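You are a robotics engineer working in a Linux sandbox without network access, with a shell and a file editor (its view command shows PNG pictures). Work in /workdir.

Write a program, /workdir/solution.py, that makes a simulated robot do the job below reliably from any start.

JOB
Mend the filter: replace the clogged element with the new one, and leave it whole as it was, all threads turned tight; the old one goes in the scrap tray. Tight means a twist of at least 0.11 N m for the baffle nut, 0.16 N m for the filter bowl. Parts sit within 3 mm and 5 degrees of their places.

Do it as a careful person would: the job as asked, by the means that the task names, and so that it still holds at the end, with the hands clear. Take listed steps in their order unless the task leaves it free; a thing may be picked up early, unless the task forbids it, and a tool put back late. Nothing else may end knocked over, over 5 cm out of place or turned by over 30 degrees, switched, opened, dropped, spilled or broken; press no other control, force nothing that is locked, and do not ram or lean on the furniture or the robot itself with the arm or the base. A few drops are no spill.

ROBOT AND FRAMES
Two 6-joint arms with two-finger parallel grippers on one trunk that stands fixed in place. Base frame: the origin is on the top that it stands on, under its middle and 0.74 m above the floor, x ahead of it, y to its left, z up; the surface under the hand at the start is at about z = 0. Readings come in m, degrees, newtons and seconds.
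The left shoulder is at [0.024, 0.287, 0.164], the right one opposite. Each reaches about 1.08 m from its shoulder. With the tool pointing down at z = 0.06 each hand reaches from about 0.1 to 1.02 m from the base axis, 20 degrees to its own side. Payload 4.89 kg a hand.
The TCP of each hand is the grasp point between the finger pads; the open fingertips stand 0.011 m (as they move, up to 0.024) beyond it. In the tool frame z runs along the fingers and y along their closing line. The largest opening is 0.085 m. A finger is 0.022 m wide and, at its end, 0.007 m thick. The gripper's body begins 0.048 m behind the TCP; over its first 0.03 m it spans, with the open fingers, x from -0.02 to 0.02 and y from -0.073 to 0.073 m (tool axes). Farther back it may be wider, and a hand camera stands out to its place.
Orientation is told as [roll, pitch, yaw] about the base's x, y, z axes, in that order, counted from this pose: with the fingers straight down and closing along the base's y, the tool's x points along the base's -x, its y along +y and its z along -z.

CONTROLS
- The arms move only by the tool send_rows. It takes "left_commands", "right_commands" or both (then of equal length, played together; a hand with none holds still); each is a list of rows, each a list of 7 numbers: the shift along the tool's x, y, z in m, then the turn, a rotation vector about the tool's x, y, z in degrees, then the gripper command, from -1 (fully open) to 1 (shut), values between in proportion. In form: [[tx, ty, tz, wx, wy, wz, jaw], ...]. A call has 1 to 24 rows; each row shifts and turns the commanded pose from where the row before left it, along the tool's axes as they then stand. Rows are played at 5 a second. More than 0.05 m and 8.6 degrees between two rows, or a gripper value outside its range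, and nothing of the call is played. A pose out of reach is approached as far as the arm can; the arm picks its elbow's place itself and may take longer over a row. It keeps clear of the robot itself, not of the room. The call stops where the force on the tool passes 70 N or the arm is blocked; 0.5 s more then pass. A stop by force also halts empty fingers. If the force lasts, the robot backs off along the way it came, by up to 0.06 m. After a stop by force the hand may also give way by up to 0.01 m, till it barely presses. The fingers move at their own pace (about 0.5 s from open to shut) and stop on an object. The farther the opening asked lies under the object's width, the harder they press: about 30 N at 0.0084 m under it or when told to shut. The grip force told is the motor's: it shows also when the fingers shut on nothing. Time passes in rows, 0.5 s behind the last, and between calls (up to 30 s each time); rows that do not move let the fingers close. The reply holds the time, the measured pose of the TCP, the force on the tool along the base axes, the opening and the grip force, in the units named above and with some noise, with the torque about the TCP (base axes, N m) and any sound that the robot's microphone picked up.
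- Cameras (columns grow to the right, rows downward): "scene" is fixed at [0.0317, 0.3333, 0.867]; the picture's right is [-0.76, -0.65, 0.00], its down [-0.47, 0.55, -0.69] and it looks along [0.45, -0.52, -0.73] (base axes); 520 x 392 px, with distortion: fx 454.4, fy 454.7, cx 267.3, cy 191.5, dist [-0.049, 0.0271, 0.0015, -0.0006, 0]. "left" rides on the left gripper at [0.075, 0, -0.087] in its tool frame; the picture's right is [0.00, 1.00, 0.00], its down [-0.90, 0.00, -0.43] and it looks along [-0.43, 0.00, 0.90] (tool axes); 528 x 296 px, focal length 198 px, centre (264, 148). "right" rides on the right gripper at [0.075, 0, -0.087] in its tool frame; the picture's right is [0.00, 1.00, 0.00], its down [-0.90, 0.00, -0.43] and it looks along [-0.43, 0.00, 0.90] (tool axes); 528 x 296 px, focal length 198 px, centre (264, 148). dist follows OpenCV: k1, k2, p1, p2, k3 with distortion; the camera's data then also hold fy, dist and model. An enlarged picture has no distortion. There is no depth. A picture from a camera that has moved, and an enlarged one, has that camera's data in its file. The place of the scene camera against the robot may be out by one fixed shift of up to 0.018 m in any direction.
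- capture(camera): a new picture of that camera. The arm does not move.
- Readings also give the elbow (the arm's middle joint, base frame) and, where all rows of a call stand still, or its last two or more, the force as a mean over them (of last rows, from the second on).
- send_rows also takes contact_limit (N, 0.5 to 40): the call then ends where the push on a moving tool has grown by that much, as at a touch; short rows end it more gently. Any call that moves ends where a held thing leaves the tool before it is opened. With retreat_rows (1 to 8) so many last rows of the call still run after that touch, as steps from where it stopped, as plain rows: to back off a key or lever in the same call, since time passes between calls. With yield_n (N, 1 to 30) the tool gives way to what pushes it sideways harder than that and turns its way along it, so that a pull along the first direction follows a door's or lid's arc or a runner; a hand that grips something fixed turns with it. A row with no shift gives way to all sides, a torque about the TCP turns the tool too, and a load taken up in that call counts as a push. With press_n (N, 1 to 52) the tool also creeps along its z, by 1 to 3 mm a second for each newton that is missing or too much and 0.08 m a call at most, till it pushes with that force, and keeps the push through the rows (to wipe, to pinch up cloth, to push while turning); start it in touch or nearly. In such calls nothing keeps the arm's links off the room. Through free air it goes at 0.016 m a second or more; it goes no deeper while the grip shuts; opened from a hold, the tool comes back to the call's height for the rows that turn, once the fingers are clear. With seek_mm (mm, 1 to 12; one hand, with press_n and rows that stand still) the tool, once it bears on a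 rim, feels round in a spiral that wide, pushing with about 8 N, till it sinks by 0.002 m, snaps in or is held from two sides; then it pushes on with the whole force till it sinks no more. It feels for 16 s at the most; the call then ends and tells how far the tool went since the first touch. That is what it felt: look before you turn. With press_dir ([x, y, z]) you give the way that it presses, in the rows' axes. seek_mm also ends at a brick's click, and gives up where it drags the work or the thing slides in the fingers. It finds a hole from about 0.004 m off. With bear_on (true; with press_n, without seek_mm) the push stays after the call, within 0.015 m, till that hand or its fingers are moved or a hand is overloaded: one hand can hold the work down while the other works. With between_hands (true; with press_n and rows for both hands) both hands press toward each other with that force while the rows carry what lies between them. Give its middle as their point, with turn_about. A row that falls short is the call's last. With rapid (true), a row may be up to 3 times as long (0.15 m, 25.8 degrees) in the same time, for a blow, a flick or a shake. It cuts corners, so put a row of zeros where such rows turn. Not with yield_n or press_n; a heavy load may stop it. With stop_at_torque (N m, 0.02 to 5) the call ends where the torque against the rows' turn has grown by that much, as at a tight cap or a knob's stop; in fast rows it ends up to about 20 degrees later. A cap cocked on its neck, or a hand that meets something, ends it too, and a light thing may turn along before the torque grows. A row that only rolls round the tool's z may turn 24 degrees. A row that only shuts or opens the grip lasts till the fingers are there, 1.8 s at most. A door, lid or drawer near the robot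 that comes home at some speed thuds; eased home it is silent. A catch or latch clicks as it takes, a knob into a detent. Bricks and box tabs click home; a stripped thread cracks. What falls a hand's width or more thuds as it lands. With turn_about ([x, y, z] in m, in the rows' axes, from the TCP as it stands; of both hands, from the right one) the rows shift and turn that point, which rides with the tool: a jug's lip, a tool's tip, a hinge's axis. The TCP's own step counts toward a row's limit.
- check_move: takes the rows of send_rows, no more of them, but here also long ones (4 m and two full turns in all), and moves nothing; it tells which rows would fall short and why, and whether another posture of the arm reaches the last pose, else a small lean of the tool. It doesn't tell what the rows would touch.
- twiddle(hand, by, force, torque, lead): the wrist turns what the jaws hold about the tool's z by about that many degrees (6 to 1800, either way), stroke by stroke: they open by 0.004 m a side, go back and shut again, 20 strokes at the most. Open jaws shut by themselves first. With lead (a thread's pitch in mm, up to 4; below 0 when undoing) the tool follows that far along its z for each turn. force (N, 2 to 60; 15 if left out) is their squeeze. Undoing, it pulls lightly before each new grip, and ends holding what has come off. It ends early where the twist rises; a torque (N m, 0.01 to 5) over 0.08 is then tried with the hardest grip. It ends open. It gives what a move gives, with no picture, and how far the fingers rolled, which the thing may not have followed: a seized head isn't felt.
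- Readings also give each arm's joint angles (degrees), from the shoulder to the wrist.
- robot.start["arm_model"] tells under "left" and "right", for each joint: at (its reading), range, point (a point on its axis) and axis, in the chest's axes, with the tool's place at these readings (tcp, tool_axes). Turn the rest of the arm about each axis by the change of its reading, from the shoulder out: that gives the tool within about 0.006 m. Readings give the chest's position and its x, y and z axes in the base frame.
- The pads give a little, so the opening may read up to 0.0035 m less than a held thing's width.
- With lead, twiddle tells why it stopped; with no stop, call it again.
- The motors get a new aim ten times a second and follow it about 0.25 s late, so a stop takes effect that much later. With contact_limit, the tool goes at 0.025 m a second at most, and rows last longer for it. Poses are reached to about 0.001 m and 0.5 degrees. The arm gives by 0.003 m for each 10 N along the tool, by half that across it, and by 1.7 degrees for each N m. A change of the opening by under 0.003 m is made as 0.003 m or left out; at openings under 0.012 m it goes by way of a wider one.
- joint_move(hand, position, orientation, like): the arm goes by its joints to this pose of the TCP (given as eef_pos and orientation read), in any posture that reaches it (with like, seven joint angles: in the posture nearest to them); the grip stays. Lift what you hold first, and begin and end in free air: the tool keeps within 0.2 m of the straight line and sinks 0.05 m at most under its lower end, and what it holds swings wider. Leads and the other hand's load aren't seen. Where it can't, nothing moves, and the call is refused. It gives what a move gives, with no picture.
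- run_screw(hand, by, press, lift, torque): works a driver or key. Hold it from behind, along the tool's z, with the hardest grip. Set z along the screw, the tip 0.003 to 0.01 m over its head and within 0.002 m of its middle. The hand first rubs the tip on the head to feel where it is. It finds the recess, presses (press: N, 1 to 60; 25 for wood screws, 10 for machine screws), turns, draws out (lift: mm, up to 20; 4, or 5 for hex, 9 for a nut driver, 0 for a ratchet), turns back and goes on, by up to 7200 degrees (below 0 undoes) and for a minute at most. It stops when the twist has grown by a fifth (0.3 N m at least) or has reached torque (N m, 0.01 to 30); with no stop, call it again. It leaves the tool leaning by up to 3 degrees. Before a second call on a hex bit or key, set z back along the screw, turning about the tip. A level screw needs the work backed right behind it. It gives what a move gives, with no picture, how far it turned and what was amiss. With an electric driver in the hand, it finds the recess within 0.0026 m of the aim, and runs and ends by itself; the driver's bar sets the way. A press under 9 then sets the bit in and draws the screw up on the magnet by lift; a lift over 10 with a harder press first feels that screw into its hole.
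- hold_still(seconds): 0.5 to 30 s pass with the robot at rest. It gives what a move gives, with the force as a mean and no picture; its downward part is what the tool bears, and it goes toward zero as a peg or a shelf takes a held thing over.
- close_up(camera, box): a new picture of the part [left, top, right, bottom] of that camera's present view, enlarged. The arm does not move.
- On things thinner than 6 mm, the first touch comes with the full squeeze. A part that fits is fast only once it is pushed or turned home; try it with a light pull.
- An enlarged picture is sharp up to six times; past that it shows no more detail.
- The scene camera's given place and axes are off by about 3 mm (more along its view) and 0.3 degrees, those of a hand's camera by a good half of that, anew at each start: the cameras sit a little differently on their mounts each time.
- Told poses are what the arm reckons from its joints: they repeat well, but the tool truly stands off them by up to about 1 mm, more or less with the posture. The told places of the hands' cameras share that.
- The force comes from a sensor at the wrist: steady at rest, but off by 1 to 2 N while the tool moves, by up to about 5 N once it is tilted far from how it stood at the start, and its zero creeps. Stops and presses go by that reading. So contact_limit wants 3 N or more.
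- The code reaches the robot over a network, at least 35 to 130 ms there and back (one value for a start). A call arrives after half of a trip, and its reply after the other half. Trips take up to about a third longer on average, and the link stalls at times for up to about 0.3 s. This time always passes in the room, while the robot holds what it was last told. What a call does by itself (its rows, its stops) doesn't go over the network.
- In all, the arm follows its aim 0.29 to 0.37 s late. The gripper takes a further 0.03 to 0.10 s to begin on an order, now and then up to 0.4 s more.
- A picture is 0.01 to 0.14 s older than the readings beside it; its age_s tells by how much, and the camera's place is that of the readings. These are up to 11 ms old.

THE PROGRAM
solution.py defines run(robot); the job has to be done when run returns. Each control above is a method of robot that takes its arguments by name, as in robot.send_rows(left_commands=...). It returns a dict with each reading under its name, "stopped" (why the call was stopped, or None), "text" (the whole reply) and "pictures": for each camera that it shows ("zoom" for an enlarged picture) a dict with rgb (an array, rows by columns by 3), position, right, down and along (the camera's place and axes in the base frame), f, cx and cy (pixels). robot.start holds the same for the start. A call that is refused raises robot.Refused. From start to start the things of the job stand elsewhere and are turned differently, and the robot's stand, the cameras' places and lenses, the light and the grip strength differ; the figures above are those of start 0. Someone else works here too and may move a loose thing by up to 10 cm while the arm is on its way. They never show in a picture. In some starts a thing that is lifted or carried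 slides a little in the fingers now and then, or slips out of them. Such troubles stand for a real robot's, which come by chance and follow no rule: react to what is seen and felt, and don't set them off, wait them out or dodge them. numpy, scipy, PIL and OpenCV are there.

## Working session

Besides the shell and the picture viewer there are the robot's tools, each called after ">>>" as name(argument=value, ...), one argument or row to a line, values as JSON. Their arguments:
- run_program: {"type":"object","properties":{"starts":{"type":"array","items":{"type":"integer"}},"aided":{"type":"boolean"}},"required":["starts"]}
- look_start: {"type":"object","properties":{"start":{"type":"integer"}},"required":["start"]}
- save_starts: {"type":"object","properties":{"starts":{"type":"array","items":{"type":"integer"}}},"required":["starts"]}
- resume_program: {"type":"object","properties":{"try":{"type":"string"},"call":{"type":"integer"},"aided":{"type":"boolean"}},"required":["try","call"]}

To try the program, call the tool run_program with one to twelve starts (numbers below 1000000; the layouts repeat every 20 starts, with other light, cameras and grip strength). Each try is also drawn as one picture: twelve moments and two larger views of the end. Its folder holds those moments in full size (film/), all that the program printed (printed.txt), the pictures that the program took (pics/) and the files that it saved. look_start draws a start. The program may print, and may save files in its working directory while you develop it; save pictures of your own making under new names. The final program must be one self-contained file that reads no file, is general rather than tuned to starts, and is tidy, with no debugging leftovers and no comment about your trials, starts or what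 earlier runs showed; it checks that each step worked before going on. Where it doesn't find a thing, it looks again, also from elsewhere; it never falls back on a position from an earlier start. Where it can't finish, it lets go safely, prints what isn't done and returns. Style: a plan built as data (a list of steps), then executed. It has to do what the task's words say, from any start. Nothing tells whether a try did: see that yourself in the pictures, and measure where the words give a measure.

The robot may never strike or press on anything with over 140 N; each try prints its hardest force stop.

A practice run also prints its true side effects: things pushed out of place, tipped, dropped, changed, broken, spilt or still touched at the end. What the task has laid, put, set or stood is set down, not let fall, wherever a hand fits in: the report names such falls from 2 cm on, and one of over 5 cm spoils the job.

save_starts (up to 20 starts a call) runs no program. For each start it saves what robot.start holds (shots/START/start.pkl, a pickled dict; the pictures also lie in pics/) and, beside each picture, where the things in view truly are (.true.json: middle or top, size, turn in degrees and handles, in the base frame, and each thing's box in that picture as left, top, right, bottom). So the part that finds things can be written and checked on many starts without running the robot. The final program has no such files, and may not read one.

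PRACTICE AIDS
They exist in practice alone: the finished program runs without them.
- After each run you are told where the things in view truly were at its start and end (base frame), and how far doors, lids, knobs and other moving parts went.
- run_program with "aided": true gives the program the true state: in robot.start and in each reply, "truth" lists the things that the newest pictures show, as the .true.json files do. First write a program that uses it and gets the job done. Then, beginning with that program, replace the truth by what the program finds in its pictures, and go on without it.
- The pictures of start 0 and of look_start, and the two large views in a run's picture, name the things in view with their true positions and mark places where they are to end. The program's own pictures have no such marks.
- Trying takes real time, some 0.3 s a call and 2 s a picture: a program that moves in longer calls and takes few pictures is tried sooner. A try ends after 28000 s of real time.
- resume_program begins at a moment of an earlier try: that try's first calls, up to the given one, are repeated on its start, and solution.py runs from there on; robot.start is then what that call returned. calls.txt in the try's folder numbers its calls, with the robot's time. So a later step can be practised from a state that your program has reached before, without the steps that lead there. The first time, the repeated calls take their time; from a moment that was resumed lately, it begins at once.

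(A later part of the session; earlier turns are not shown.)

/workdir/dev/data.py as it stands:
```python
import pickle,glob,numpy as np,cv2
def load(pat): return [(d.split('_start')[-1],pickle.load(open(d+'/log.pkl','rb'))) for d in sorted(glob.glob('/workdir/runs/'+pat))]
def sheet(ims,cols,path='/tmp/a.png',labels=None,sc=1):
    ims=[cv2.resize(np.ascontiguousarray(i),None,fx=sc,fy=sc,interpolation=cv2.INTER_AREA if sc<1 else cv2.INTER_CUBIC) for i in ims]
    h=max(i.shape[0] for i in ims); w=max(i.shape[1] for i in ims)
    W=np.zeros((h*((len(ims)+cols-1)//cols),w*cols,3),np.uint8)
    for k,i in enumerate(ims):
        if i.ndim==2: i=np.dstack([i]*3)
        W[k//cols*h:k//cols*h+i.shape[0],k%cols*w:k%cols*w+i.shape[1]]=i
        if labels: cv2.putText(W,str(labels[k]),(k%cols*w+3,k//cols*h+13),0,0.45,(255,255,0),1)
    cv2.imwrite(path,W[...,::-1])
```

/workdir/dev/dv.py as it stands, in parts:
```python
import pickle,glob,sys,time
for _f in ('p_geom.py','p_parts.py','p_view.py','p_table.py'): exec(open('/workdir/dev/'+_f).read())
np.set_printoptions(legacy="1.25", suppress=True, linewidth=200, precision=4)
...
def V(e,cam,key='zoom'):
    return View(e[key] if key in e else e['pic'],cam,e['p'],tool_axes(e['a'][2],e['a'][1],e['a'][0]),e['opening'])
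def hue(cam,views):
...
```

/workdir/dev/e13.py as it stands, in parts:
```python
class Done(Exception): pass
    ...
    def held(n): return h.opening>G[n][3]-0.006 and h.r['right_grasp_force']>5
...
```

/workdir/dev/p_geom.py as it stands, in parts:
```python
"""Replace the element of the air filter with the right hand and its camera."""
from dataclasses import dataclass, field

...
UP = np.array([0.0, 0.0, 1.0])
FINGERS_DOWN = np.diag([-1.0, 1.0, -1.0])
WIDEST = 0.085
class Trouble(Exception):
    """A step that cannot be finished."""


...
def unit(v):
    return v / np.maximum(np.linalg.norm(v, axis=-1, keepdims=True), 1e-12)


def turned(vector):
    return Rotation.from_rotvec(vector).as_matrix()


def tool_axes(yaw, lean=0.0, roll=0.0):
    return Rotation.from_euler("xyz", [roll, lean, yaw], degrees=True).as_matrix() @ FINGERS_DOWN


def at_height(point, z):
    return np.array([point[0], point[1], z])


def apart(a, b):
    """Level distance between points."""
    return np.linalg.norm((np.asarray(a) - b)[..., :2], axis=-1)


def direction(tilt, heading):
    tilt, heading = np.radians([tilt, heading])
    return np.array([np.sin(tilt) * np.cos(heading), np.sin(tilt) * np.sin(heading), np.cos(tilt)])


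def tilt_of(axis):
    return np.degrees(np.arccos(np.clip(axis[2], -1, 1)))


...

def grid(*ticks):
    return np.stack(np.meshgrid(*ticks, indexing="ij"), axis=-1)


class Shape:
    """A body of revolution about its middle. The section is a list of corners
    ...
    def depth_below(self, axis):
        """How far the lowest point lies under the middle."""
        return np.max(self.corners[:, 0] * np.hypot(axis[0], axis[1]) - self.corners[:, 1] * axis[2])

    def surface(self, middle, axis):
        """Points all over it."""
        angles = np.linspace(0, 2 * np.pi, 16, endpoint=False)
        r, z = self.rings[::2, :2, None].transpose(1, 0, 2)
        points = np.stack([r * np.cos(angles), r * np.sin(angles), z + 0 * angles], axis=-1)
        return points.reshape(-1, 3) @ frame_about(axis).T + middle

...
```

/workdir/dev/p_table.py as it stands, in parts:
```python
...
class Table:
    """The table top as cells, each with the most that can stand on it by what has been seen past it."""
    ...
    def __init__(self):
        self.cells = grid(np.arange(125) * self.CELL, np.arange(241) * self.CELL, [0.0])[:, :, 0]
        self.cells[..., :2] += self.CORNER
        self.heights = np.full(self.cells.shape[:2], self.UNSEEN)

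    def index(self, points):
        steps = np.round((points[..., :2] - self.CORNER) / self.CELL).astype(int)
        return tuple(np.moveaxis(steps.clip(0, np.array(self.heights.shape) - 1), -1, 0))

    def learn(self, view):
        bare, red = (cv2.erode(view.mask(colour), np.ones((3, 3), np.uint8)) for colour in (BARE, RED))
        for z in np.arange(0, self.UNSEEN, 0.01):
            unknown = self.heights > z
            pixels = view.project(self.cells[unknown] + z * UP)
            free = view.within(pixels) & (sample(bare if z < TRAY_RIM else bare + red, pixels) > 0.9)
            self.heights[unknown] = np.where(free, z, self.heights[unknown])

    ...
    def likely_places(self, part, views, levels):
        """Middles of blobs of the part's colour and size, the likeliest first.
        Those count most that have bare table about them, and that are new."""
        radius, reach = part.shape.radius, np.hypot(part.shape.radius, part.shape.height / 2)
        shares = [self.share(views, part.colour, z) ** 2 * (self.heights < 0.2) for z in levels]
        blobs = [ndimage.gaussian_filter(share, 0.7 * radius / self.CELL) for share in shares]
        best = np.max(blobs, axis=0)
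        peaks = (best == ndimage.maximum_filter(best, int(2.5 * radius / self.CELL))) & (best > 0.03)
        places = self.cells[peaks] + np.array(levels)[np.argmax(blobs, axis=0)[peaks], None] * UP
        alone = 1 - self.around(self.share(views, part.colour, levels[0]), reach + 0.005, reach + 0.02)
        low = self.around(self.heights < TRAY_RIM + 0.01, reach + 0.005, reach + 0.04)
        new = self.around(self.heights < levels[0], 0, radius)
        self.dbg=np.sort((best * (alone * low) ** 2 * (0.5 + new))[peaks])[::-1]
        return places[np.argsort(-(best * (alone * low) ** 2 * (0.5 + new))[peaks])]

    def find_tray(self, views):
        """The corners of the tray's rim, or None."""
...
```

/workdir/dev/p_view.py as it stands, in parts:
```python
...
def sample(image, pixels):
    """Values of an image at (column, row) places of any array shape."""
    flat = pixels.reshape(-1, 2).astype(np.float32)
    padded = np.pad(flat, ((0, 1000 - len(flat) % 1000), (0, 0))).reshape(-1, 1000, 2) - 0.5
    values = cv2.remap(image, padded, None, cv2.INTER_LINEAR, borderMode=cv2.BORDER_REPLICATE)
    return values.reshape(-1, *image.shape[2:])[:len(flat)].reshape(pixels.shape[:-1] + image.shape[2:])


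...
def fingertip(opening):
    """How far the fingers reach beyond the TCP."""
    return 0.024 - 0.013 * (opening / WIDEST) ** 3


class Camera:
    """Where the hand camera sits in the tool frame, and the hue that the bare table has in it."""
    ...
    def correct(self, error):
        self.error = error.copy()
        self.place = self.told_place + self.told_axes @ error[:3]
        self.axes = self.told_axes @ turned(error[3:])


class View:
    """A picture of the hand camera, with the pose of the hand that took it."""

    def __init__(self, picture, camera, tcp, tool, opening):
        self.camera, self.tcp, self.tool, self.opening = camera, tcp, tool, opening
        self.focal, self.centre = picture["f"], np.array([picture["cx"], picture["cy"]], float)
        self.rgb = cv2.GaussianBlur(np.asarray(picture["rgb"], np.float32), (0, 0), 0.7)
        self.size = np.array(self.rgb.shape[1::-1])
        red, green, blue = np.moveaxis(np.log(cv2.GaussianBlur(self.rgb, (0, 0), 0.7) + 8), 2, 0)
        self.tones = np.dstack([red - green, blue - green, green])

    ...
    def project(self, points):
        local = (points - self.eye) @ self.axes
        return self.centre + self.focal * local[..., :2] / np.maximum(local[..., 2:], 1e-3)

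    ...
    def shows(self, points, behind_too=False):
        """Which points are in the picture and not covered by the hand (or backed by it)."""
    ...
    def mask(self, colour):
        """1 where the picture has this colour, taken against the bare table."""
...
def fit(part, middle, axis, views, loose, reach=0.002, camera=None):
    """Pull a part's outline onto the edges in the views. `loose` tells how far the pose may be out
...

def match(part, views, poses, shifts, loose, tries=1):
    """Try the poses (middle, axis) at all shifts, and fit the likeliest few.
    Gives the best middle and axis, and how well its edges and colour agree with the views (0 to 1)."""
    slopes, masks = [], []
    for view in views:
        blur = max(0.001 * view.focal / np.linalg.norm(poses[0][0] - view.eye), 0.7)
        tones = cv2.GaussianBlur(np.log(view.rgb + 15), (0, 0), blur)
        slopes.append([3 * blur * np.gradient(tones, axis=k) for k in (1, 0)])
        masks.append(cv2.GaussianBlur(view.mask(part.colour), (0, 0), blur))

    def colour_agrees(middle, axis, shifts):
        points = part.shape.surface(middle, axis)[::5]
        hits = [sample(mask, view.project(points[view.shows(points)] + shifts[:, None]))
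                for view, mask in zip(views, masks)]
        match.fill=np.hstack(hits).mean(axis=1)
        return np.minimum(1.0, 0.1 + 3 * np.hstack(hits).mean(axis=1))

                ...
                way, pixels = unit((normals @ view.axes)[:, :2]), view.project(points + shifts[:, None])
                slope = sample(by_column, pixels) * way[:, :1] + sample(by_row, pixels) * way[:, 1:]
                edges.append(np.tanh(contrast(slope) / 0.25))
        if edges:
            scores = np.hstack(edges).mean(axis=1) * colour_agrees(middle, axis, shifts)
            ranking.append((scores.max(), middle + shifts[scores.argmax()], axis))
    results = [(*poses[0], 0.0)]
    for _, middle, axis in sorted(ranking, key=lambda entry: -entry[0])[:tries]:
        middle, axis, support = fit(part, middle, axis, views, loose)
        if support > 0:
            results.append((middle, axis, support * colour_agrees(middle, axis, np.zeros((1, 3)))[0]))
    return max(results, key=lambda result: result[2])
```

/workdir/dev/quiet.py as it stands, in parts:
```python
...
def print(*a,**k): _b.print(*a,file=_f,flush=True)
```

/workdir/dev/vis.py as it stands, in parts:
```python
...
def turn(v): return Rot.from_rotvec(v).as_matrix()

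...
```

```bash
cd /workdir/dev && python - <<'E'
s=open('p_geom.py').read()
s=s.replace('''def tool_axes(yaw, lean=0.0, roll=0.0):
    return Rotation.from_euler("xyz", [roll, lean, yaw], degrees=True).as_matrix() @ FINGERS_DOWN


def at_height(point, z):
    return np.array([point[0], point[1], z])
''','''def pose_of(position, yaw=0.0, lean=0.0):
    """A pose of the hand: x, y, z, roll, lean about the closing line, and yaw, which is never wrapped."""
    return np.array([*position, 0.0, lean, yaw])


def axes_of(pose):
    return Rotation.from_euler("xyz", pose[..., 3:], degrees=True).as_matrix() @ FINGERS_DOWN


def placed(points, poses):
    """Points of the tool frame in the base frame, for one pose or several."""
    return points @ np.swapaxes(axes_of(poses), -1, -2) + poses[..., None, :3]


def spaced(poses, step, turn):
    """The same way, in steps of at most this length and this turn."""
    way = [poses[0]]
    for a, b in zip(poses, poses[1:]):
        count = int(max(np.linalg.norm((b - a)[:3]) / step, np.linalg.norm((b - a)[3:]) / turn) + 0.999)
        way += [a + (b - a) * (k + 1) / count for k in range(count)]
    return np.array(way)


def at_height(place, z):
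    """The same point or pose at another height."""
    return np.array([place[0], place[1], z, *place[3:]])


def raised(place, by):
    return at_height(place, place[2] + by)
''')
s=s.replace('''    return np.linalg.norm((np.asarray(a) - b)[..., :2], axis=-1)''','''    return np.linalg.norm(np.asarray(a)[..., :2] - np.asarray(b)[..., :2], axis=-1)''')
s=s.replace('''def grid(*ticks):
    return np.stack(np.meshgrid(*ticks, indexing="ij"), axis=-1)
''','''def span(reach, step):
    return np.arange(-round(reach / step), round(reach / step) + 1) * step


def grid(xs, ys, zs):
    return np.stack(np.meshgrid(xs, ys, zs, indexing="ij"), axis=-1).reshape(-1, 3)
''')
s=s.replace("np.linspace(0, 2 * np.pi, 16, endpoint=False)","np.linspace(0, 2 * np.pi, 32, endpoint=False)")
s=s.replace("from dataclasses import dataclass, field","from dataclasses import dataclass, field, replace")
s=s.replace('''    """A step that cannot be finished."""
''','''    """A step cannot be finished."""


class Astray(Exception):
    """A part is not where it was thought to be."""
''')
open('p_geom.py','w').write(s)

s=open('p_view.py').read()
s=s.replace('''    def __init__(self, picture, camera, tcp, tool, opening):
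        self.camera, self.tcp, self.tool, self.opening = camera, tcp, tool, opening
''','''    def __init__(self, picture, camera, pose, opening):
        self.camera, self.tcp, self.tool, self.opening = camera, pose[:3], axes_of(pose), opening
''')
s=s.replace("        match.fill=np.hstack(hits).mean(axis=1)\n","").replace("surface(middle, axis)[::5]","surface(middle, axis)[::11]")
s=s.replace("def match(part, views, poses, shifts, loose, tries=1):","def match(part, views, poses, shifts, loose, tries=1, grain=0.002):")
s=s.replace("max(0.001 * view.focal","max(grain / 2 * view.focal").replace("fit(part, middle, axis, views, loose)\n        if support","fit(part, middle, axis, views, loose, grain)\n        if support")
open('p_view.py','w').write(s)

s=open('p_table.py').read()
s=s.replace('''        self.cells = grid(np.arange(125) * self.CELL, np.arange(241) * self.CELL, [0.0])[:, :, 0]
''','''        self.cells = grid(np.arange(125), np.arange(241), [0]).reshape(125, 241, 3) * self.CELL
''')
s=s.replace("        self.dbg=np.sort((best * (alone * low) ** 2 * (0.5 + new))[peaks])[::-1]\n","")
open('p_table.py','w').write(s)

s=open('dv.py').read()
s=s.replace("return View(e[key] if key in e else e['pic'],cam,e['p'],tool_axes(e['a'][2],e['a'][1],e['a'][0]),e['opening'])","return View(e[key] if key in e else e['pic'],cam,np.r_[e['p'],e['a']],e['opening'])")
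open('dv.py','w').write(s)
E
cat > p_parts.py <<'E'


# ---------------------------------------------------------------- the parts

@dataclass(eq=False)
class Part:
    """What a part is like (metres, degrees, N m), and where it was last seen."""

    name: str
    shape: Shape
    colour: tuple               # ranges of redness, blueness and lightness against the bare table
    seat: float                 # height of its underside when it sits in the filter
    hold: float = 0.0           # height over its underside at which the pads take it
    rests: tuple = (0, 90)      # tilts at which it stays put on the table
    reversible: bool = False
    pitch: float = 0.0
    turns: int = 0
    torque: float = 0.0
    tight: bool = False
    middle: np.ndarray = None
    axis: np.ndarray = field(default_factory=UP.copy)

    @property
    def dark(self):
        return self.colour[2][1] < -0.5

    @property
    def bottom(self):
        return self.middle[2] - self.shape.depth_below(self.axis)

    @property
    def top(self):
        return self.middle[2] + self.shape.depth_below(-self.axis)

    @property
    def upright(self):
        return tilt_of(self.axis) < 4

    @property
    def opening(self):
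        """How far the fingers open to pass it."""
        return 2 * self.shape.radius + 0.022

    def settle(self, middle, axis):
        self.middle, self.axis = middle, -axis if self.reversible and axis[2] < 0 else axis


BLUE = ((-0.80, -0.08), (0.33, 1.00), (-1.8, 0.4))
GREY = ((-0.26, -0.14), (0.16, 0.30), (-0.5, 0.9))
BLACK = ((-0.19, -0.01), (0.05, 0.29), (-3.0, -0.75))
BROWN = ((0.05, 0.42), (-0.32, -0.04), (-1.5, 0.1))
WHITE = ((-0.15, -0.06), (0.08, 0.20), (-0.5, 1.0))
RED = ((0.45, 1.60), (-0.20, 0.40), (-2.0, 0.3))
BARE = ((-0.05, 0.05), (-0.05, 0.06), (-0.9, 0.6))

DOME = [(24.55, 62, 0), (22.1, 72, 0), (13.6, 78.5, 0), (4.5, 80, 1), (4.4, 87.2, 0), (3.2, 89, 0), (0, 89, 0)]
GUARD_WALL = [(27.8, 0, 0), (28.5, 0.7, 0), (28.5, 57, 0), (27.6, 58, 0), (25.7, 58, 0), (25.4, 57.3, 0)]
FILTER = Shape([(0, 0, 0), *GUARD_WALL, (24.55, 56, 0), *DOME])
GUARD = Shape([(25.4, 0.7, 0), (25.7, 0, 0), *GUARD_WALL])
BOWL = Shape([(0, 0, 0), (24.55, 0, 1), *DOME])
NUT = Shape([(0, 0, 0), (16.7, 0, 0), (16.9, 0.3, 0), (16.9, 2.2, 0), (16.5, 3, 0), (11.7, 3, 0), (11.5, 15, 0),
             (0, 15, 0)])
ELEMENT = Shape([(8.05, 1.3, 0), (8.9, 0, 1), (14.2, 0, 0), (15.03, 0.8, 0), (15.03, 34.8, 0), (14.1, 36, 0),
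                 (8.9, 36, 1), (8.05, 34.7, 0)])
HEAD_TOP, HEAD_REACH, STUD_TOP = 0.036, 0.065, 0.091
TRAY_FLOOR, TRAY_RIM = 0.004, 0.03


def make_parts():
    parts = [
        Part("guard", GUARD, BLUE, 0.036, hold=0.035, reversible=True),
        Part("bowl", BOWL, GREY, 0.036, hold=0.041, pitch=0.002, turns=3, torque=0.3),
        Part("nut", NUT, BLACK, 0.081, hold=0.0155, rests=(0, 112, 180), pitch=0.00125, turns=6, torque=0.2),
        Part("old element", ELEMENT, BROWN, 0.045, hold=0.027, reversible=True),
        Part("new element", ELEMENT, WHITE, 0.045, hold=0.027, reversible=True),
    ]
    return {part.name: part for part in parts}
E
cat > p_hand.py <<'E'


# ---------------------------------------------------------------- the hand

PAD = 0.013     # how far the middle of the closed pads lies beyond the TCP


def hand_points(opening):
    """Points on the outside of the fingers, the gripper's body, the wrist and the camera, in the tool frame."""
    half, tip = opening / 2, fingertip(opening)
    slices = [(0.011, [half, half + 0.007], tip), (0.011, [half + 0.01], tip - 0.02),
              (0.011, [half + 0.02], -0.025), (0.02, [0.02, half + 0.03], -0.048)]
    points = [grid([-x, 0, x], [*ys, *-np.array(ys)], [z]) for x, ys, z in slices]
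    angles = np.linspace(0, 2 * np.pi, 16, endpoint=False)
    points += [np.stack([r * np.cos(angles), r * np.sin(angles), z + 0 * angles], axis=1)
               for r, z in ((0.045, -0.08), (0.06, -0.14), (0.08, -0.2))]
    return np.vstack([*points, grid([0.06, 0.088], [-0.022, 0, 0.022], [-0.07])])


class Hand:
    """One arm. `aim` is the pose that it was last told to take, `pose` the one that it reports."""

    def __init__(self, robot, side):
        self.robot, self.side, self.jaw = robot, side, -1.0
        self.read(robot.start)
        self.aim = self.pose
        picture, tool = robot.start["pictures"][side], axes_of(self.pose)
        self.lens = np.array([picture["f"], picture["cx"], picture["cy"]], float)
        self.frame = np.array(np.shape(picture["rgb"])[1::-1])
        axes = np.array([picture[name] for name in ("right", "down", "along")]).T
        self.camera = Camera((picture["position"] - self.pose[:3]) @ tool, tool.T @ axes)

    def read(self, reply):
        position, angles, joints, self.opening, self.squeeze = (
            reply[f"{self.side}_{name}"]
            for name in ("eef_pos", "orientation", "joint angles", "opening", "grasp_force"))
        self.pose = np.array([*position, *angles], float)
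        wound = (joints[0] - joints[6]) * (1 if self.side == "right" else -1)
        self.pose[5] += 360 * round((wound - self.pose[5]) / 360)
        return reply

    @property
    def holding(self):
        return self.jaw == 1 and self.opening > 0.018 and self.squeeze > 5

    def rows(self, poses, step, turn):
        way = spaced([self.aim, *poses], step, turn)
        axes = axes_of(way)
        return [[*map(float, [*(b - a)[:3] @ before, *Rotation.from_matrix(before.T @ after).as_rotvec(degrees=True)]),
                 self.jaw] for a, b, before, after in zip(way, way[1:], axes, axes[1:])]

    def send(self, rows, **options):
        return self.read(self.robot.send_rows(**{f"{self.side}_commands": rows}, **options))

    def stay(self, rows=1, **options):
        return self.send([[0.0] * 6 + [self.jaw]] * rows, **options)

    def can_reach(self, poses):
        rows = self.rows(poses, 0.2, 45)
        return not rows or "every row is in reach" in self.robot.check_move(**{f"{self.side}_commands": rows})["text"]

    def move(self, *poses, step=0.04, **options):
        """Go through the poses. Tells whether the hand got to the last."""
        rows = self.rows(poses, step, 8)
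        for first in range(0, len(rows), 24):
            reply = self.send(rows[first:first + 24], **options)
            if reply["stopped"] or "out of reach" in reply["text"]:
                self.aim = self.pose
                return False
        self.aim = poses[-1]
        return True

    def feel(self, z, force):
        """Go slowly up or down to a height. Tells whether something was in the way."""
        return not self.move(at_height(self.aim, z), step=0.003, contact_limit=force)

    def centre(self, pose):
        """Go to a pose, and work off what is left over sideways. A jog up or down frees the joints."""
        self.move(pose)
        for jog in (0.001, -0.001, 0.001, -0.001):
            if apart(pose, self.pose) > 0.0004:
                self.move(self.aim + [*(pose - self.pose)[:2].clip(-0.002, 0.002), jog, 0, 0, 0])

    def open_to(self, width):
        self.jaw = max(1 - 2 * float(width) / WIDEST, -1.0)
        self.stay()

    def shut(self):
        self.jaw = 1.0
        self.stay()

    def twiddle(self, by, **options):
        """Gives how far the fingers rolled, and why they stopped, if they did."""
        reply = self.read(self.robot.twiddle(hand=self.side, by=float(by), **options))
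        self.aim = self.pose
        self.jaw = 1.0 if self.squeeze > 5 else max(1 - 2 * self.opening / WIDEST, -1.0)
        return abs(reply.get("fingers rolled", 0)), reply["stopped"] or ""

    def look(self, point=None, radius=0.0):
        """A view of everything, or an enlarged one of what lies within the radius of a point."""
        self.read(self.robot.hold_still(seconds=0.5))
        box = np.array([0, 0, *self.frame])
        if point is not None:
            local = ((point - self.pose[:3]) @ axes_of(self.pose) - self.camera.place) @ self.camera.axes
            scale = self.lens[0] / max(local[2], 0.01)
            half = self.frame / 2 * np.clip(2 * scale * radius / self.frame[1], 1 / 6, 1)
            middle = np.clip(self.lens[1:] + scale * local[:2], half, self.frame - half)
            box = np.round([*middle - half, *middle + half])
        picture = self.robot.close_up(camera=self.side, box=[int(edge) for edge in box])["pictures"]["zoom"]
        return View(picture, self.camera, self.pose, self.opening)
E
cat > /tmp/t.py <<'E'
import pickle,glob
import numpy as np
np.set_printoptions(suppress=True,precision=4,linewidth=200)
exec(open('/workdir/dev/p_geom.py').read())
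for f in sorted(glob.glob('/workdir/shots/*/start.pkl'))[:20]:
    s=pickle.load(open(f,'rb')); pic=s['pictures']['right']; pose=np.r_[s['right_eef_pos'],s['right_orientation']]; tool=axes_of(pose)
    print(f.split('/')[-2],pose,s['left_eef_pos'],((pic['position']-pose[:3])@tool*1000).round(1),(np.array(pic['along'])@tool),np.array(pic['right'])@tool,pic['f'],pic['cx'],pic['cy'])
E
python /tmp/t.py
```

```text
0 [ 0.5078 -0.3747  0.4082 -0.1     0.     -0.1   ] [0.5404, 0.1489, 0.3185] [ 74.3  -0.4 -86.6] [-0.4289  0.      0.9034] [-0.0003  1.     -0.0001] 197.6 264.0 148.0
1 [ 0.515  -0.3136  0.3353 -0.1     0.1     0.    ] [0.5572, 0.064, 0.3381] [ 74.7   0.9 -87. ] [-0.4305  0.0011  0.9025] [ 0.0008  1.     -0.0008] 197.6 264.0 148.0
10 [ 0.4867 -0.2776  0.3764  0.      0.      0.1   ] [0.5355, 0.1677, 0.3294] [ 76.2   0.4 -86.7] [-0.4274  0.001   0.9041] [ 0.0005  1.     -0.0008] 197.6 264.0 148.0
11 [ 0.5283 -0.1862  0.3076  0.      0.1     0.    ] [0.5112, 0.2308, 0.3419] [ 76.   -0.9 -87.1] [-0.4312  0.0008  0.9022] [ 0.0002  1.     -0.0008] 197.6 264.0 148.0
12 [ 0.5151 -0.2214  0.3371  0.1     0.     -0.1   ] [0.5233, 0.2022, 0.402] [ 74.8  -1.  -86.7] [-0.4322  0.0011  0.9017] [ 0.0003  1.     -0.0011] 197.6 264.0 148.0
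13 [ 0.5099 -0.2338  0.34    0.      0.     -0.1   ] [0.5763, 0.1588, 0.3035] [ 74.4   0.9 -86.6] [-0.4296  0.0004  0.903 ] [ 0.0005  1.     -0.0002] 197.6 264.0 148.0
14 [ 0.5648 -0.2976  0.3637  0.      0.      0.    ] [0.5102, 0.2337, 0.4099] [ 75.5  -0.9 -86.8] [-0.4314  0.0001  0.9022] [-0.0013  1.     -0.0006] 197.6 264.0 148.0
15 [ 0.5    -0.5096  0.333   0.      0.      0.1   ] [0.3886, -0.0047, 0.3681] [ 76.2   0.2 -87.2] [-0.4308  0.0006  0.9025] [-0.0007  1.     -0.0012] 197.6 264.0 148.0
16 [ 0.572  -0.4543  0.32    0.      0.      0.    ] [0.4592, 0.1209, 0.3936] [ 75.7   0.9 -87. ] [-0.4297  0.001   0.9029] [-0.0003  1.     -0.0012] 197.6 264.0 148.0
17 [ 0.4866 -0.645   0.3865 -0.1    -0.1    -0.1   ] [0.4739, -0.0329, 0.4099] [ 74.1  -0.2 -86.9] [-0.4311  0.0023  0.9024] [ 0.0012  1.     -0.0019] 197.6 264.0 148.0
18 [ 0.5959 -0.2888  0.3113  0.      0.      0.    ] [0.5562, 0.2078, 0.3336] [ 74.3  -0.5 -87.1] [-0.4296  0.0004  0.903 ] [0.0009 1.     0.    ] 197.6 264.0 148.0
19 [ 0.5278 -0.1893  0.3489  0.      0.      0.    ] [0.5391, 0.3413, 0.3524] [ 76.   -0.7 -87. ] [-0.4305  0.0004  0.9026] [ 0.0006  1.     -0.0001] 197.6 264.0 148.0
2 [ 0.5214 -0.2055  0.353   0.      0.      0.1   ] [0.6294, 0.2857, 0.301] [ 74.4   0.4 -86.9] [-0.432   0.0002  0.9019] [0.0017 1.     0.0004] 197.6 264.0 148.0
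3 [ 0.5471 -0.122   0.3224  0.      0.1     0.    ] [0.488, 0.2764, 0.4013] [ 74.7   0.9 -87. ] [-0.4313  0.0011  0.9022] [-0.0001  1.     -0.0013] 197.6 264.0 148.0
4 [ 0.5065 -0.2411  0.3608  0.      0.      0.    ] [0.4574, 0.1274, 0.4043] [ 74.2  -0.1 -86.8] [-0.4307  0.0013  0.9025] [ 0.0013  1.     -0.0007] 197.6 264.0 148.0
5 [ 0.4904 -0.2725  0.4081  0.      0.     -0.1   ] [0.5318, 0.1791, 0.359] [ 75.6   0.8 -87. ] [-0.4304  0.0016  0.9027] [ 0.0002  1.     -0.0017] 197.6 264.0 148.0
6 [ 0.54   -0.1527  0.3631  0.      0.     -0.1   ] [0.5434, 0.2688, 0.3416] [ 74.9   1.2 -86.9] [-0.4291  0.0004  0.9032] [0.002  1.     0.0004] 197.6 264.0 148.0
7 [ 0.4566 -0.3254  0.3767  0.      0.      0.1   ] [0.5257, 0.1963, 0.3399] [ 75.8   0.  -87. ] [-0.4299 -0.0006  0.9029] [-0.0009  1.      0.0003] 197.6 264.0 148.0
8 [ 0.4842 -0.2813  0.3239  0.      0.      0.    ] [0.6242, 0.1894, 0.3046] [ 73.9   0.5 -86.7] [-0.4307  0.0014  0.9024] [-0.0004  1.     -0.0017] 197.6 264.0 148.0
9 [ 0.488  -0.2771  0.4032  0.      0.     -0.1   ] [0.5224, 0.2044, 0.379] [ 74.2   0.3 -86.9] [-0.4305 -0.0003  0.9025] [-0.0009  1.      0.    ] 197.6 264.0 148.0
```

```bash
cd /workdir/dev && cat >> p_table.py <<'E'

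    def grown(self, heights, margin):
        size = 2 * round(margin / self.CELL) + 1
        return cv2.dilate(heights, cv2.getStructuringElement(cv2.MORPH_ELLIPSE, (size, size)))

    def crowding(self, heights, points):
        """For each row of points, how many lie in or close to something that stands on the table."""
        total = 0
        for margin, weight in ((0.0, 1.0), (0.005, 0.5), (0.015, 0.1), (0.03, 0.02)):
            under = self.grown(heights, margin)[self.index(points)]
            total += weight * (under > 0) * np.clip((under - points[..., 2]) / 0.008 + 0.5, 0, 1)
        return total.sum(axis=-1)

    def room(self, taken):
        """For each cell, the distance to the nearest of the taken ones."""
        return ndimage.distance_transform_edt(~taken) * self.CELL
E
cat > p_job.py <<'E'


# ---------------------------------------------------------------- the work

LOOKOUTS = [pose_of(position, yaw) for *position, yaw in (
    (0.40, -0.15, 0.38, 0), (0.33, -0.10, 0.30, 0), (0.21, -0.10, 0.30, 0), (0.24, -0.08, 0.30, 90),
    (0.22, 0.08, 0.30, 0), (0.24, 0.08, 0.30, -90), (0.33, 0.08, 0.30, 0))]
IDLE = pose_of((0.45, 0.47, 0.42))
SHOULDERS = ((0.06, 0.42), (0.06, -0.42))
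SURE = 0.4          # agreement with the pictures from which a part counts as seen
MOST_LEAN = 45


class Job:
    def __init__(self, robot):
        self.hand, self.idle_hand = Hand(robot, "right"), Hand(robot, "left")
        self.table, self.parts = Table(), make_parts()
        self.filter = Part("filter", FILTER, BLUE, HEAD_TOP)
        self.tray = None
        self.held, self.load = None, None       # the part in the hand; its middle and axis in the tool frame

    # ---- what is known

    def on_stud(self, part):
        return part.middle is not None and part.upright and apart(part.middle, self.filter.middle) < 0.003

    def in_place(self, part):
        return self.on_stud(part) and abs(part.bottom - part.seat) < 0.002

    def fitted(self, part):
        return self.in_place(part) and (part.tight or not part.pitch)

    def inside_tray(self, points):
        """How far points lie inside the tray's rim."""
        middle, sides = self.tray.mean(axis=0), np.diff(self.tray[:3], axis=0)
        return np.min(np.linalg.norm(sides, axis=1) / 2 - np.abs((points[..., :2] - middle) @ unit(sides).T), axis=-1)

    def scrapped(self, part):
        return part.middle is not None and self.inside_tray(part.middle) > 0.015 and part.bottom < 0.01

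    def set_aside(self, part):
        return (part.middle is not None and part.upright and part.bottom < 0.003
                and apart(part.middle, self.filter.middle) > 0.09 and self.inside_tray(part.middle) < 0)

    def obstacles(self, but=None):
        """The height of what stands on each cell of the table, but for one part."""
        heights, cells = self.table.heights.copy(), self.table.cells
        if self.tray is not None:
            heights[self.inside_tray(cells) > -0.003] = TRAY_RIM
            heights[self.inside_tray(cells) > 0.01] = TRAY_FLOOR
        if self.filter.middle is not None:
            off = apart(cells, self.filter.middle)
            heights = np.where(off < HEAD_REACH, np.minimum(heights, HEAD_TOP), heights)
            heights[off < 0.008] = STUD_TOP
        for part in self.parts.values():
            if part is not but and part.middle is not None:
                points = part.shape.surface(part.middle, part.axis)
                np.maximum.at(heights, self.table.index(points), points[:, 2])
        return heights

    # ---- getting about

    def outside(self, opening):
        """Points on the hand and on what it holds, in the tool frame."""
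        load = [self.held.shape.surface(*self.load)[::11]] if self.held else []
        return np.vstack([hand_points(opening), *load])

    def ways_to(self, goal):
        """Ways up, across and down, with the turn before or after the crossing; the less crowded first.
        A load is kept as low as what is under it allows."""
        start, heights, ways = self.hand.aim, self.obstacles(self.held), []
        for corner in (np.array([*start[:3], *goal[3:]]), np.array([*goal[:3], *start[3:]])):
            level = [at_height(pose, 0.0) for pose in (start, corner, goal)]
            points = placed(self.outside(self.hand.opening), spaced(level, 0.01, 10)).reshape(-1, 3)
            under = np.minimum(self.table.grown(heights, 0.015)[self.table.index(points)], 0.14)
            z = max(np.max(under - points[:, 2]) + 0.018, start[2], goal[2], 0.0 if self.held else 0.2)
            ways.append((self.table.crowding(heights, points + z * UP), [*(raised(pose, z) for pose in level), goal]))
        return [way for _, way in sorted(ways, key=lambda entry: entry[0])]

    def travel(self, goal, beyond=()):
        """Go to a pose if it, and the poses beyond it, can be reached. Tells whether they can."""
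        way = next((way for way in self.ways_to(goal) if self.hand.can_reach([*way, *beyond])), None)
        for pose, step in zip(way or [], (0.012, 0.025, 0.025, 0.02)):
            arrived = self.hand.move(pose, step=step if self.held else 0.04)
            self.check_hold()
            if not arrived:
                raise Astray
        return way is not None

    def approach(self, options, part, gap):
        """Of the (cost, pose) options, take the cheapest and least crowded one in reach, and stop over it."""
        costs, poses = map(np.array, zip(*options))
        costs += self.table.crowding(self.obstacles(part), placed(self.outside(part.opening), poses))
        for pose in poses[np.argsort(costs)[:80]]:
            if self.travel(raised(pose, gap(pose)), [pose]):
                return pose
        raise Trouble(f"the hand can't get there with the {part.name}")

    # ---- finding things

    def look_from(self, poses, point=None, radius=0.0):
        return [self.hand.look(point, radius) for pose in poses if self.travel(pose)]

    def survey(self, turn=0):
        """Look the table over, and note what is bare and where the tray is."""
        views = self.look_from([pose + [0, 0, 0, 0, 0, turn] for pose in LOOKOUTS])
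        if not views:
            raise Trouble("the table can't be looked over")
        if self.hand.camera.table_hue is None:
            points = grid(np.arange(0.12, 0.35, 0.005), span(0.25, 0.005), [0.0])
            tones = [sample(view.tones, view.project(points[view.shows(points)])) for view in views]
            self.hand.camera.table_hue = np.median(np.vstack(tones), axis=0)[:2]
        for view in views:
            self.table.learn(view)
        tray = self.table.find_tray(views)
        self.tray = self.tray if tray is None else tray
        return views

    def find_filter(self, views):
        """Find the filter's axis. Views from all round it also show how the camera sits on the hand."""
        level, loose = HEAD_TOP + FILTER.height / 2, [0.003, 0.003, 0, 0, 0]
        shifts = grid(span(0.03, 0.003), span(0.03, 0.003), [0])
        found = [match(self.filter, views, [(at_height(place, level), UP)], shifts, loose)
                 for place in self.table.likely_places(self.parts["guard"], views, [0.065])[:4]]
        middle, _, agreement = max(found, key=lambda result: result[2], default=(None, None, 0))
        if agreement < 0.25:
            return
        views = []
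        for yaw in (0, 90, 180, -90):
            if self.hand.move(pose_of(at_height(middle, self.hand.aim[2]), self.hand.aim[5]),
                              pose_of(at_height(middle, 0.16), self.hand.aim[5]), pose_of(at_height(middle, 0.16), yaw)):
                views.append(self.hand.look(raised(middle, -0.01), 0.058))
        for reach in (0.006, 0.002):
            middle, _, agreement = fit(self.filter, middle, UP, views, loose, reach, self.hand.camera)
        if agreement > 0.55 and len(views) > 2:
            self.filter.middle = middle
            for part in self.parts.values():
                if part.name != "new element":
                    part.settle(at_height(middle, part.seat + part.shape.height / 2), UP)
        else:
            self.hand.camera.correct(np.zeros(6))

    def on_axis(self, part, views):
        """The best match of the part standing on the filter's axis."""
        seated = at_height(self.filter.middle, part.seat + part.shape.height / 2)
        return match(part, views, [(seated, UP)], grid([0], [0], np.arange(0, 0.06, 0.001)),
                     [0.0005, 0.0005, 0.002, 0, 0])

    def at_rest(self, part, views, place):
        """The best match of the part standing or lying near a place."""
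        shifts = grid(span(0.024, 0.003), span(0.024, 0.003), [0, 0.005])
        results = [self.on_axis(part, views)] if apart(place, self.filter.middle) < 0.04 else []
        for tilt in part.rests:
            lying = tilt % 180 > 0
            headings = range(0, 180 if part.reversible else 360, 15) if lying else [0]
            axes = [direction(tilt, heading) for heading in headings]
            poses = [(at_height(place, part.shape.depth_below(axis)), axis) for axis in axes]
            results.append(match(part, views, poses, shifts, [0.003, 0.003, 0.002, 0.03 * lying, 0.15 * lying], 2, 0.003))
        return max(results, key=lambda result: result[2])

    def anyhow(self, part, views, place):
        """The best match of the part near a place at any height and tilt, as when it leans on something."""
        axes = [direction(tilt, heading) for tilt in range(0, 91 if part.reversible else 181, 15)
                for heading in np.linspace(0, 360, int(1 + 20 * np.sin(np.radians(tilt))), endpoint=False)]
        shifts = grid(span(0.016, 0.004), span(0.016, 0.004), span(0.02, 0.005))
        return match(part, views, [(place, axis) for axis in axes], shifts, [0.004] * 3 + [0.15] * 2, 6, 0.004)

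    def search(self, part, views):
        """Take a close look, from three sides, at the places where the views seem to show the part."""
        places = self.table.likely_places(part, views, np.arange(0.015, 0.14, 0.015))[:5]
        hints = [self.at_rest(part, views, place)[2] for place in places]
        for place in places[np.argsort(-np.maximum(hints, SURE + 0.1), kind="stable")][:3]:
            stands = np.clip(place[:2] + [[0, -0.13], [-0.07, 0], [0, 0.13]], [0.21, -0.2], [0.35, 0.16])
            close = self.look_from([pose_of((*stand, 0.3)) for stand in stands], place, 0.04 + part.shape.height / 2)
            middle, axis, agreement = self.at_rest(part, close, place)
            if agreement < SURE + 0.15:
                free = self.anyhow(part, close, place)
                middle, axis, agreement = free if free[2] > agreement + 0.08 else (middle, axis, agreement)
            if agreement > SURE:
                return part.settle(middle, axis)

    def find(self, part):
        part.middle = None
        self.hand.open_to(part.opening)
        for turn in (0, 45, -45, 0):
            self.search(part, self.survey(turn))
            if part.middle is not None:
                return
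        raise Trouble(f"the {part.name} is nowhere to be seen")

    def confirm(self, part):
        """Check from close by that the part is still there, and correct its place."""
        view = self.hand.look(part.middle, 0.015 + np.hypot(part.shape.radius, part.shape.height / 2))
        if self.on_stud(part):
            middle, axis, agreement = self.on_axis(part, [view])
        else:
            middle, axis, agreement = match(
                part, [view], [(part.middle, part.axis)], grid(span(0.008, 0.002), span(0.008, 0.002), [0]),
                [0.003, 0.003, 0, 0, 0.1 * (45 < tilt_of(part.axis) < 135)])
        if agreement < SURE - 0.05:
            raise Astray
        part.settle(middle, axis)

    # ---- taking a part

    def check_hold(self):
        if self.held and not self.hand.holding:
            self.held = None
            raise Astray

    def carried(self, pose):
        """The middle and the axis of the held part with the hand in this pose."""
        return placed(self.load[0][None], pose)[0], axes_of(pose) @ self.load[1]

    def measure_load(self):
        """See how the part lies between the pads. Tells whether that could be made out."""
        part, tool = self.held, axes_of(self.hand.pose)
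        view = self.hand.look(self.carried(self.hand.pose)[0], 0.012 + max(part.shape.radius, part.shape.height / 2))
        self.check_hold()
        middle, axis = self.carried(self.hand.pose)
        best = match(part, [view], [(middle, axis)], grid(span(0.003, 0.001), span(0.002, 0.001), [0]) @ tool.T,
                     [0.002, 0.002, 0.0003, 0.002, 0.002])
        if best[2] < 0.6:
            poses = [(middle, turned(tool[:, 1] * np.radians(angle)) @ axis) for angle in span(24, 3)]
            shifts = grid(span(0.008, 0.001), [0], np.arange(-0.006, 0.021, 0.002)) @ tool.T
            slid = match(part, [view], poses, shifts, [0.002] * 3 + [0.05] * 2, 3)
            best = slid if slid[2] > best[2] + 0.15 else best
        if best[2] > SURE:
            self.load = ((best[0] - self.hand.pose[:3]) @ tool, best[1] @ tool)
        return best[2] > SURE

    def held_square(self):
        """Whether the part sits along the fingers and in the middle of the pads."""
        part, seen = self.held, self.measure_load()
        middle, axis = self.load
        return (seen and abs(middle[0]) < (0.0013 if part.pitch else 0.0025) and axis[2] < 0
                and abs(middle[2] - (PAD + part.hold - part.shape.height / 2)) < 0.004
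                and abs(axis[0]) * part.shape.height < 0.003)

    def grips(self, part):
        """(cost, pose) of the ways to take the part across its axis; those along the axis are the cheapest."""
        tilt, heading = tilt_of(part.axis), np.degrees(np.arctan2(part.axis[1], part.axis[0]))
        yaws = span(180, 15) if part.upright or tilt > 170 else heading + span(180, 180)
        leans = [*span(MOST_LEAN, 15), *([tilt, -tilt] if 0 < tilt < MOST_LEAN else [])]
        pad = part.middle + part.axis * (part.hold - part.shape.height / 2) * (tilt < MOST_LEAN)
        for yaw, lean in [(0, 0)] if self.on_stud(part) else [(yaw, lean) for yaw in yaws for lean in leans]:
            fingers = axes_of(pose_of(pad, yaw, lean))[:, 2]
            lowest = part.bottom + 0.0045 + 0.011 * (abs(fingers[2]) + np.hypot(fingers[0], fingers[1]))
            along = abs(fingers @ part.axis) if part.reversible else -fingers @ part.axis
            yield (0.04 * np.degrees(np.arccos(min(along, 1))) + 0.002 * abs(yaw),
                   pose_of(at_height(pad, max(pad[2], lowest)) - PAD * fingers, yaw, lean))

    def over(self, part, pose):
        """How far over a pose the open fingers are clear of the part."""
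        return part.top + 0.02 - placed(hand_points(part.opening), pose)[:, 2].min()

    def pick_up(self, part):
        if self.held:
            return
        self.hand.open_to(part.opening)
        pose = self.approach(self.grips(part), part, lambda grip: self.over(part, grip))
        for looks in range(5):
            before = part.middle
            if not self.in_place(part):
                self.confirm(part)
            pose[:2] += (part.middle - before)[:2]
            self.hand.centre(raised(pose, self.over(part, pose)))
            if looks and apart(part.middle, before) < 0.001:
                break
        else:
            raise Astray
        if self.hand.feel(pose[2], 6):
            raise Astray
        self.hand.centre(pose)
        self.hand.shut()
        self.held, tool = part, axes_of(self.hand.pose)
        self.load = ((part.middle - self.hand.pose[:3]) @ tool * [1, 0, 1], part.axis @ tool)
        self.check_hold()
        if part.pitch and self.on_stud(part):
            self.unscrew(part)
        elif self.hand.feel(pose[2] + 0.01, 15):
            self.check_hold()
            self.let_go()
            raise Astray
        part.middle = None

    def unscrew(self, part):
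        """Turn the held part off its thread, until it follows a light pull."""
        part.tight, to_go = False, 360 * part.turns + 45
        for _ in range(8):
            start = pose_of(at_height(self.filter.middle, self.hand.pose[2]), self.hand.pose[5])
            if not self.hand.feel(start[2] + 0.006, 8):
                return self.check_hold()
            self.check_hold()
            self.hand.move(start, step=0.003)
            rolled, _ = self.hand.twiddle(-np.clip(to_go, 240, 1800), force=30, lead=-1000 * part.pitch)
            to_go -= rolled
            if not self.hand.holding:
                self.hand.centre(pose_of(at_height(self.filter.middle, self.hand.pose[2]), self.hand.pose[5]))
                self.hand.shut()
        raise Trouble(f"the {part.name} doesn't come off")

    # ---- putting a part down

    def let_go(self):
        """Open the hand and draw it up off the part."""
        part, self.held = self.held, None
        self.hand.open_to(part.opening)
        self.hand.move(raised(self.hand.aim, max(self.over(part, self.hand.aim), 0.02)), step=0.015)

    def set_downs(self, spots, floor):
        """(cost, pose) of the ways to put the held part on the (cost, spot) options, as upright as the hand can."""
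        middle, axis = self.load
        axis = -axis if self.held.reversible and axis[2] > 0 else axis
        askew = np.degrees(np.arctan2(axis[0], -axis[2]))
        rest = next(rest for rest in self.held.rests + (180,) if abs(askew) - rest < MOST_LEAN + 25)
        lean = np.clip(askew - np.sign(askew) * rest, -MOST_LEAN, MOST_LEAN) * (abs(askew) > 5)
        for yaw in span(180, 30):
            pose = pose_of((0, 0, 0), yaw, lean)
            lowest = placed(self.outside(self.hand.opening), pose)[:, 2].min()
            for cost, spot in spots:
                yield (cost + 0.002 * abs(abs(yaw) - 90 * (rest > 0)),
                       pose_of(at_height(spot - self.carried(pose)[0], floor - lowest), yaw, lean))

    def lower(self, pose):
        """Lower the held part till it bears, and leave it there. Tells whether it came down where it should."""
        part, clear = self.held, self.hand.aim
        touched = self.hand.feel(pose[2] - 0.012, 4)
        self.check_hold()
        if not touched or self.hand.pose[2] > pose[2] + 0.018:
            self.hand.move(clear, step=0.012)
            self.check_hold()
            return False
        middle, axis = self.carried(self.hand.pose)
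        if tilt_of(axis) < 30 or part.reversible and tilt_of(axis) > 150:
            floor = TRAY_FLOOR * (self.inside_tray(middle) > 0)
            middle, axis = at_height(middle, floor + part.shape.height / 2), UP
        part.settle(middle, axis)
        self.let_go()
        self.confirm(part)
        return True

    def free_spots(self):
        """(cost, spot) of the roomiest places in easy reach, near the filter but away from tall things."""
        heights, cells = self.obstacles(self.held), self.table.cells
        room, off = self.table.room(heights > 0), apart(cells, self.filter.middle)
        cost = (60 * np.maximum(0.075 - room, 0) + 15 * np.maximum(0.15 - self.table.room(heights > 0.2), 0) + 3 * off
                + 30 * np.maximum(0.35 - np.minimum(*(apart(cells, shoulder) for shoulder in SHOULDERS)), 0))
        cost[(room < self.held.shape.radius + 0.01) | (off < 0.11)] = np.inf
        spots = []
        while len(spots) < 6 and np.isfinite(cost.min()):
            spots.append((cost.min(), cells[np.unravel_index(cost.argmin(), cost.shape)]))
            cost[apart(cells, spots[-1][1]) < 0.04] = np.inf
        if not spots:
            raise Trouble(f"there is no room for the {self.held.name}")
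        return spots

    def park(self):
        """Stand the held part on a free spot of the table."""
        self.measure_load()
        pose = self.approach(self.set_downs(self.free_spots(), 0.0), self.held, lambda _: 0.03)
        if not self.lower(pose):
            self.table.heights[apart(self.table.cells, pose) < 0.02] = TRAY_RIM

    def slide_on(self, part):
        """Lower the held part over the stud till it bears. Tells whether it got as far as it should."""
        above = self.hand.aim
        bears = part.seat + part.pitch * part.turns + self.load[0][2] + part.shape.height / 2
        for depth in (0.008, -0.006):
            self.hand.centre(pose_of(at_height(above, self.hand.pose[2])))
            touched = self.hand.feel(bears + depth, 4)
            if touched and self.hand.holding and self.hand.pose[2] > bears + 0.004 and not part.pitch:
                self.hand.stay(4, press_n=5, seek_mm=2)
                self.hand.aim = self.hand.pose
                touched = self.hand.feel(bears + depth, 4)
            self.check_hold()
            if touched:
                break
        if touched and abs(self.hand.pose[2] - bears) < 0.004 and (not part.pitch or self.held_square()):
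            return True
        self.hand.move(above, step=0.006)
        self.check_hold()
        return False

    def tighten(self, part):
        """Turn the part down its thread until the twist is reached. A twist that comes early doesn't count."""
        turned_by, full = 0, 360 * part.turns
        for _ in range(8):
            rolled, stop = self.hand.twiddle(np.clip(full + 540 - turned_by, 90, 1800), force=15,
                                             lead=1000 * part.pitch, torque=part.torque)
            turned_by += rolled
            part.tight = "torque asked for" in stop and turned_by > full - 240
            if "torque asked for" in stop or turned_by > full + 500:
                break

    # ---- the steps

    def look_round(self, _):
        if self.idle_hand.aim is not IDLE:
            self.idle_hand.move(at_height(self.idle_hand.aim, IDLE[2]), IDLE)
        for turn in (0, 45, -45):
            views = self.survey(turn)
            if self.filter.middle is None:
                self.find_filter(views)
            if self.filter.middle is not None and self.tray is not None:
                return self.search(self.parts["new element"], views)
        raise Trouble("the filter or the scrap tray is nowhere to be seen")

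    def take_off(self, part):
        self.pick_up(part)
        self.park()

    def scrap(self, part):
        self.pick_up(part)
        self.measure_load()
        if abs(self.load[1][0]) > 0.4:
            return self.park()
        middle = at_height(self.tray.mean(axis=0), 0.0)
        spots = [(20 * apart(spot, middle), spot) for spot in middle + grid(span(0.03, 0.015), span(0.03, 0.015), [0])
                 if self.inside_tray(spot) > 0.03]
        pose = self.approach(self.set_downs(spots, TRAY_FLOOR), part, lambda _: 0.045)
        view = self.hand.look()
        floor = at_height(pose, TRAY_FLOOR)[:3] + [0.028 * direction(90, heading) for heading in range(0, 360, 10)]
        red = sample(view.mask(RED), view.project(floor[view.shows(floor, behind_too=True)]))
        if red.sum() < 0.6 * len(red) or not self.lower(pose):
            self.park()
            self.survey()

    def put_on(self, part):
        self.pick_up(part)
        if not self.held_square():
            return self.park()
        stack = self.obstacles(part)[apart(self.table.cells, self.filter.middle) < 0.02].max()
        offset = self.carried(pose_of((0, 0, 0)))[0]
        above = at_height(self.filter.middle - offset * (not part.pitch), stack + 0.018 + part.shape.height / 2 - offset[2])
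        if not self.travel(pose_of(above)):
            raise Trouble("the filter is out of reach")
        if not (self.held_square() and self.slide_on(part)):
            return self.park()
        if part.pitch:
            self.tighten(part)
        part.settle(at_height(self.filter.middle, part.seat + part.shape.height / 2), UP)
        self.let_go()
        self.confirm(part)

    def carry_out(self, action, goal, part):
        """Work at a step until its goal holds, finding the part anew whenever it has gone astray."""
        for _ in range(12):
            try:
                if part.middle is None and not self.held and self.filter.middle is not None:
                    self.find(part)
                if not self.held and goal(self, part):
                    return
                action(self, part)
            except Astray:
                part.middle = None
        raise Trouble(f"it keeps going wrong with the {part.name}")
E
```

```text
(no output)
```

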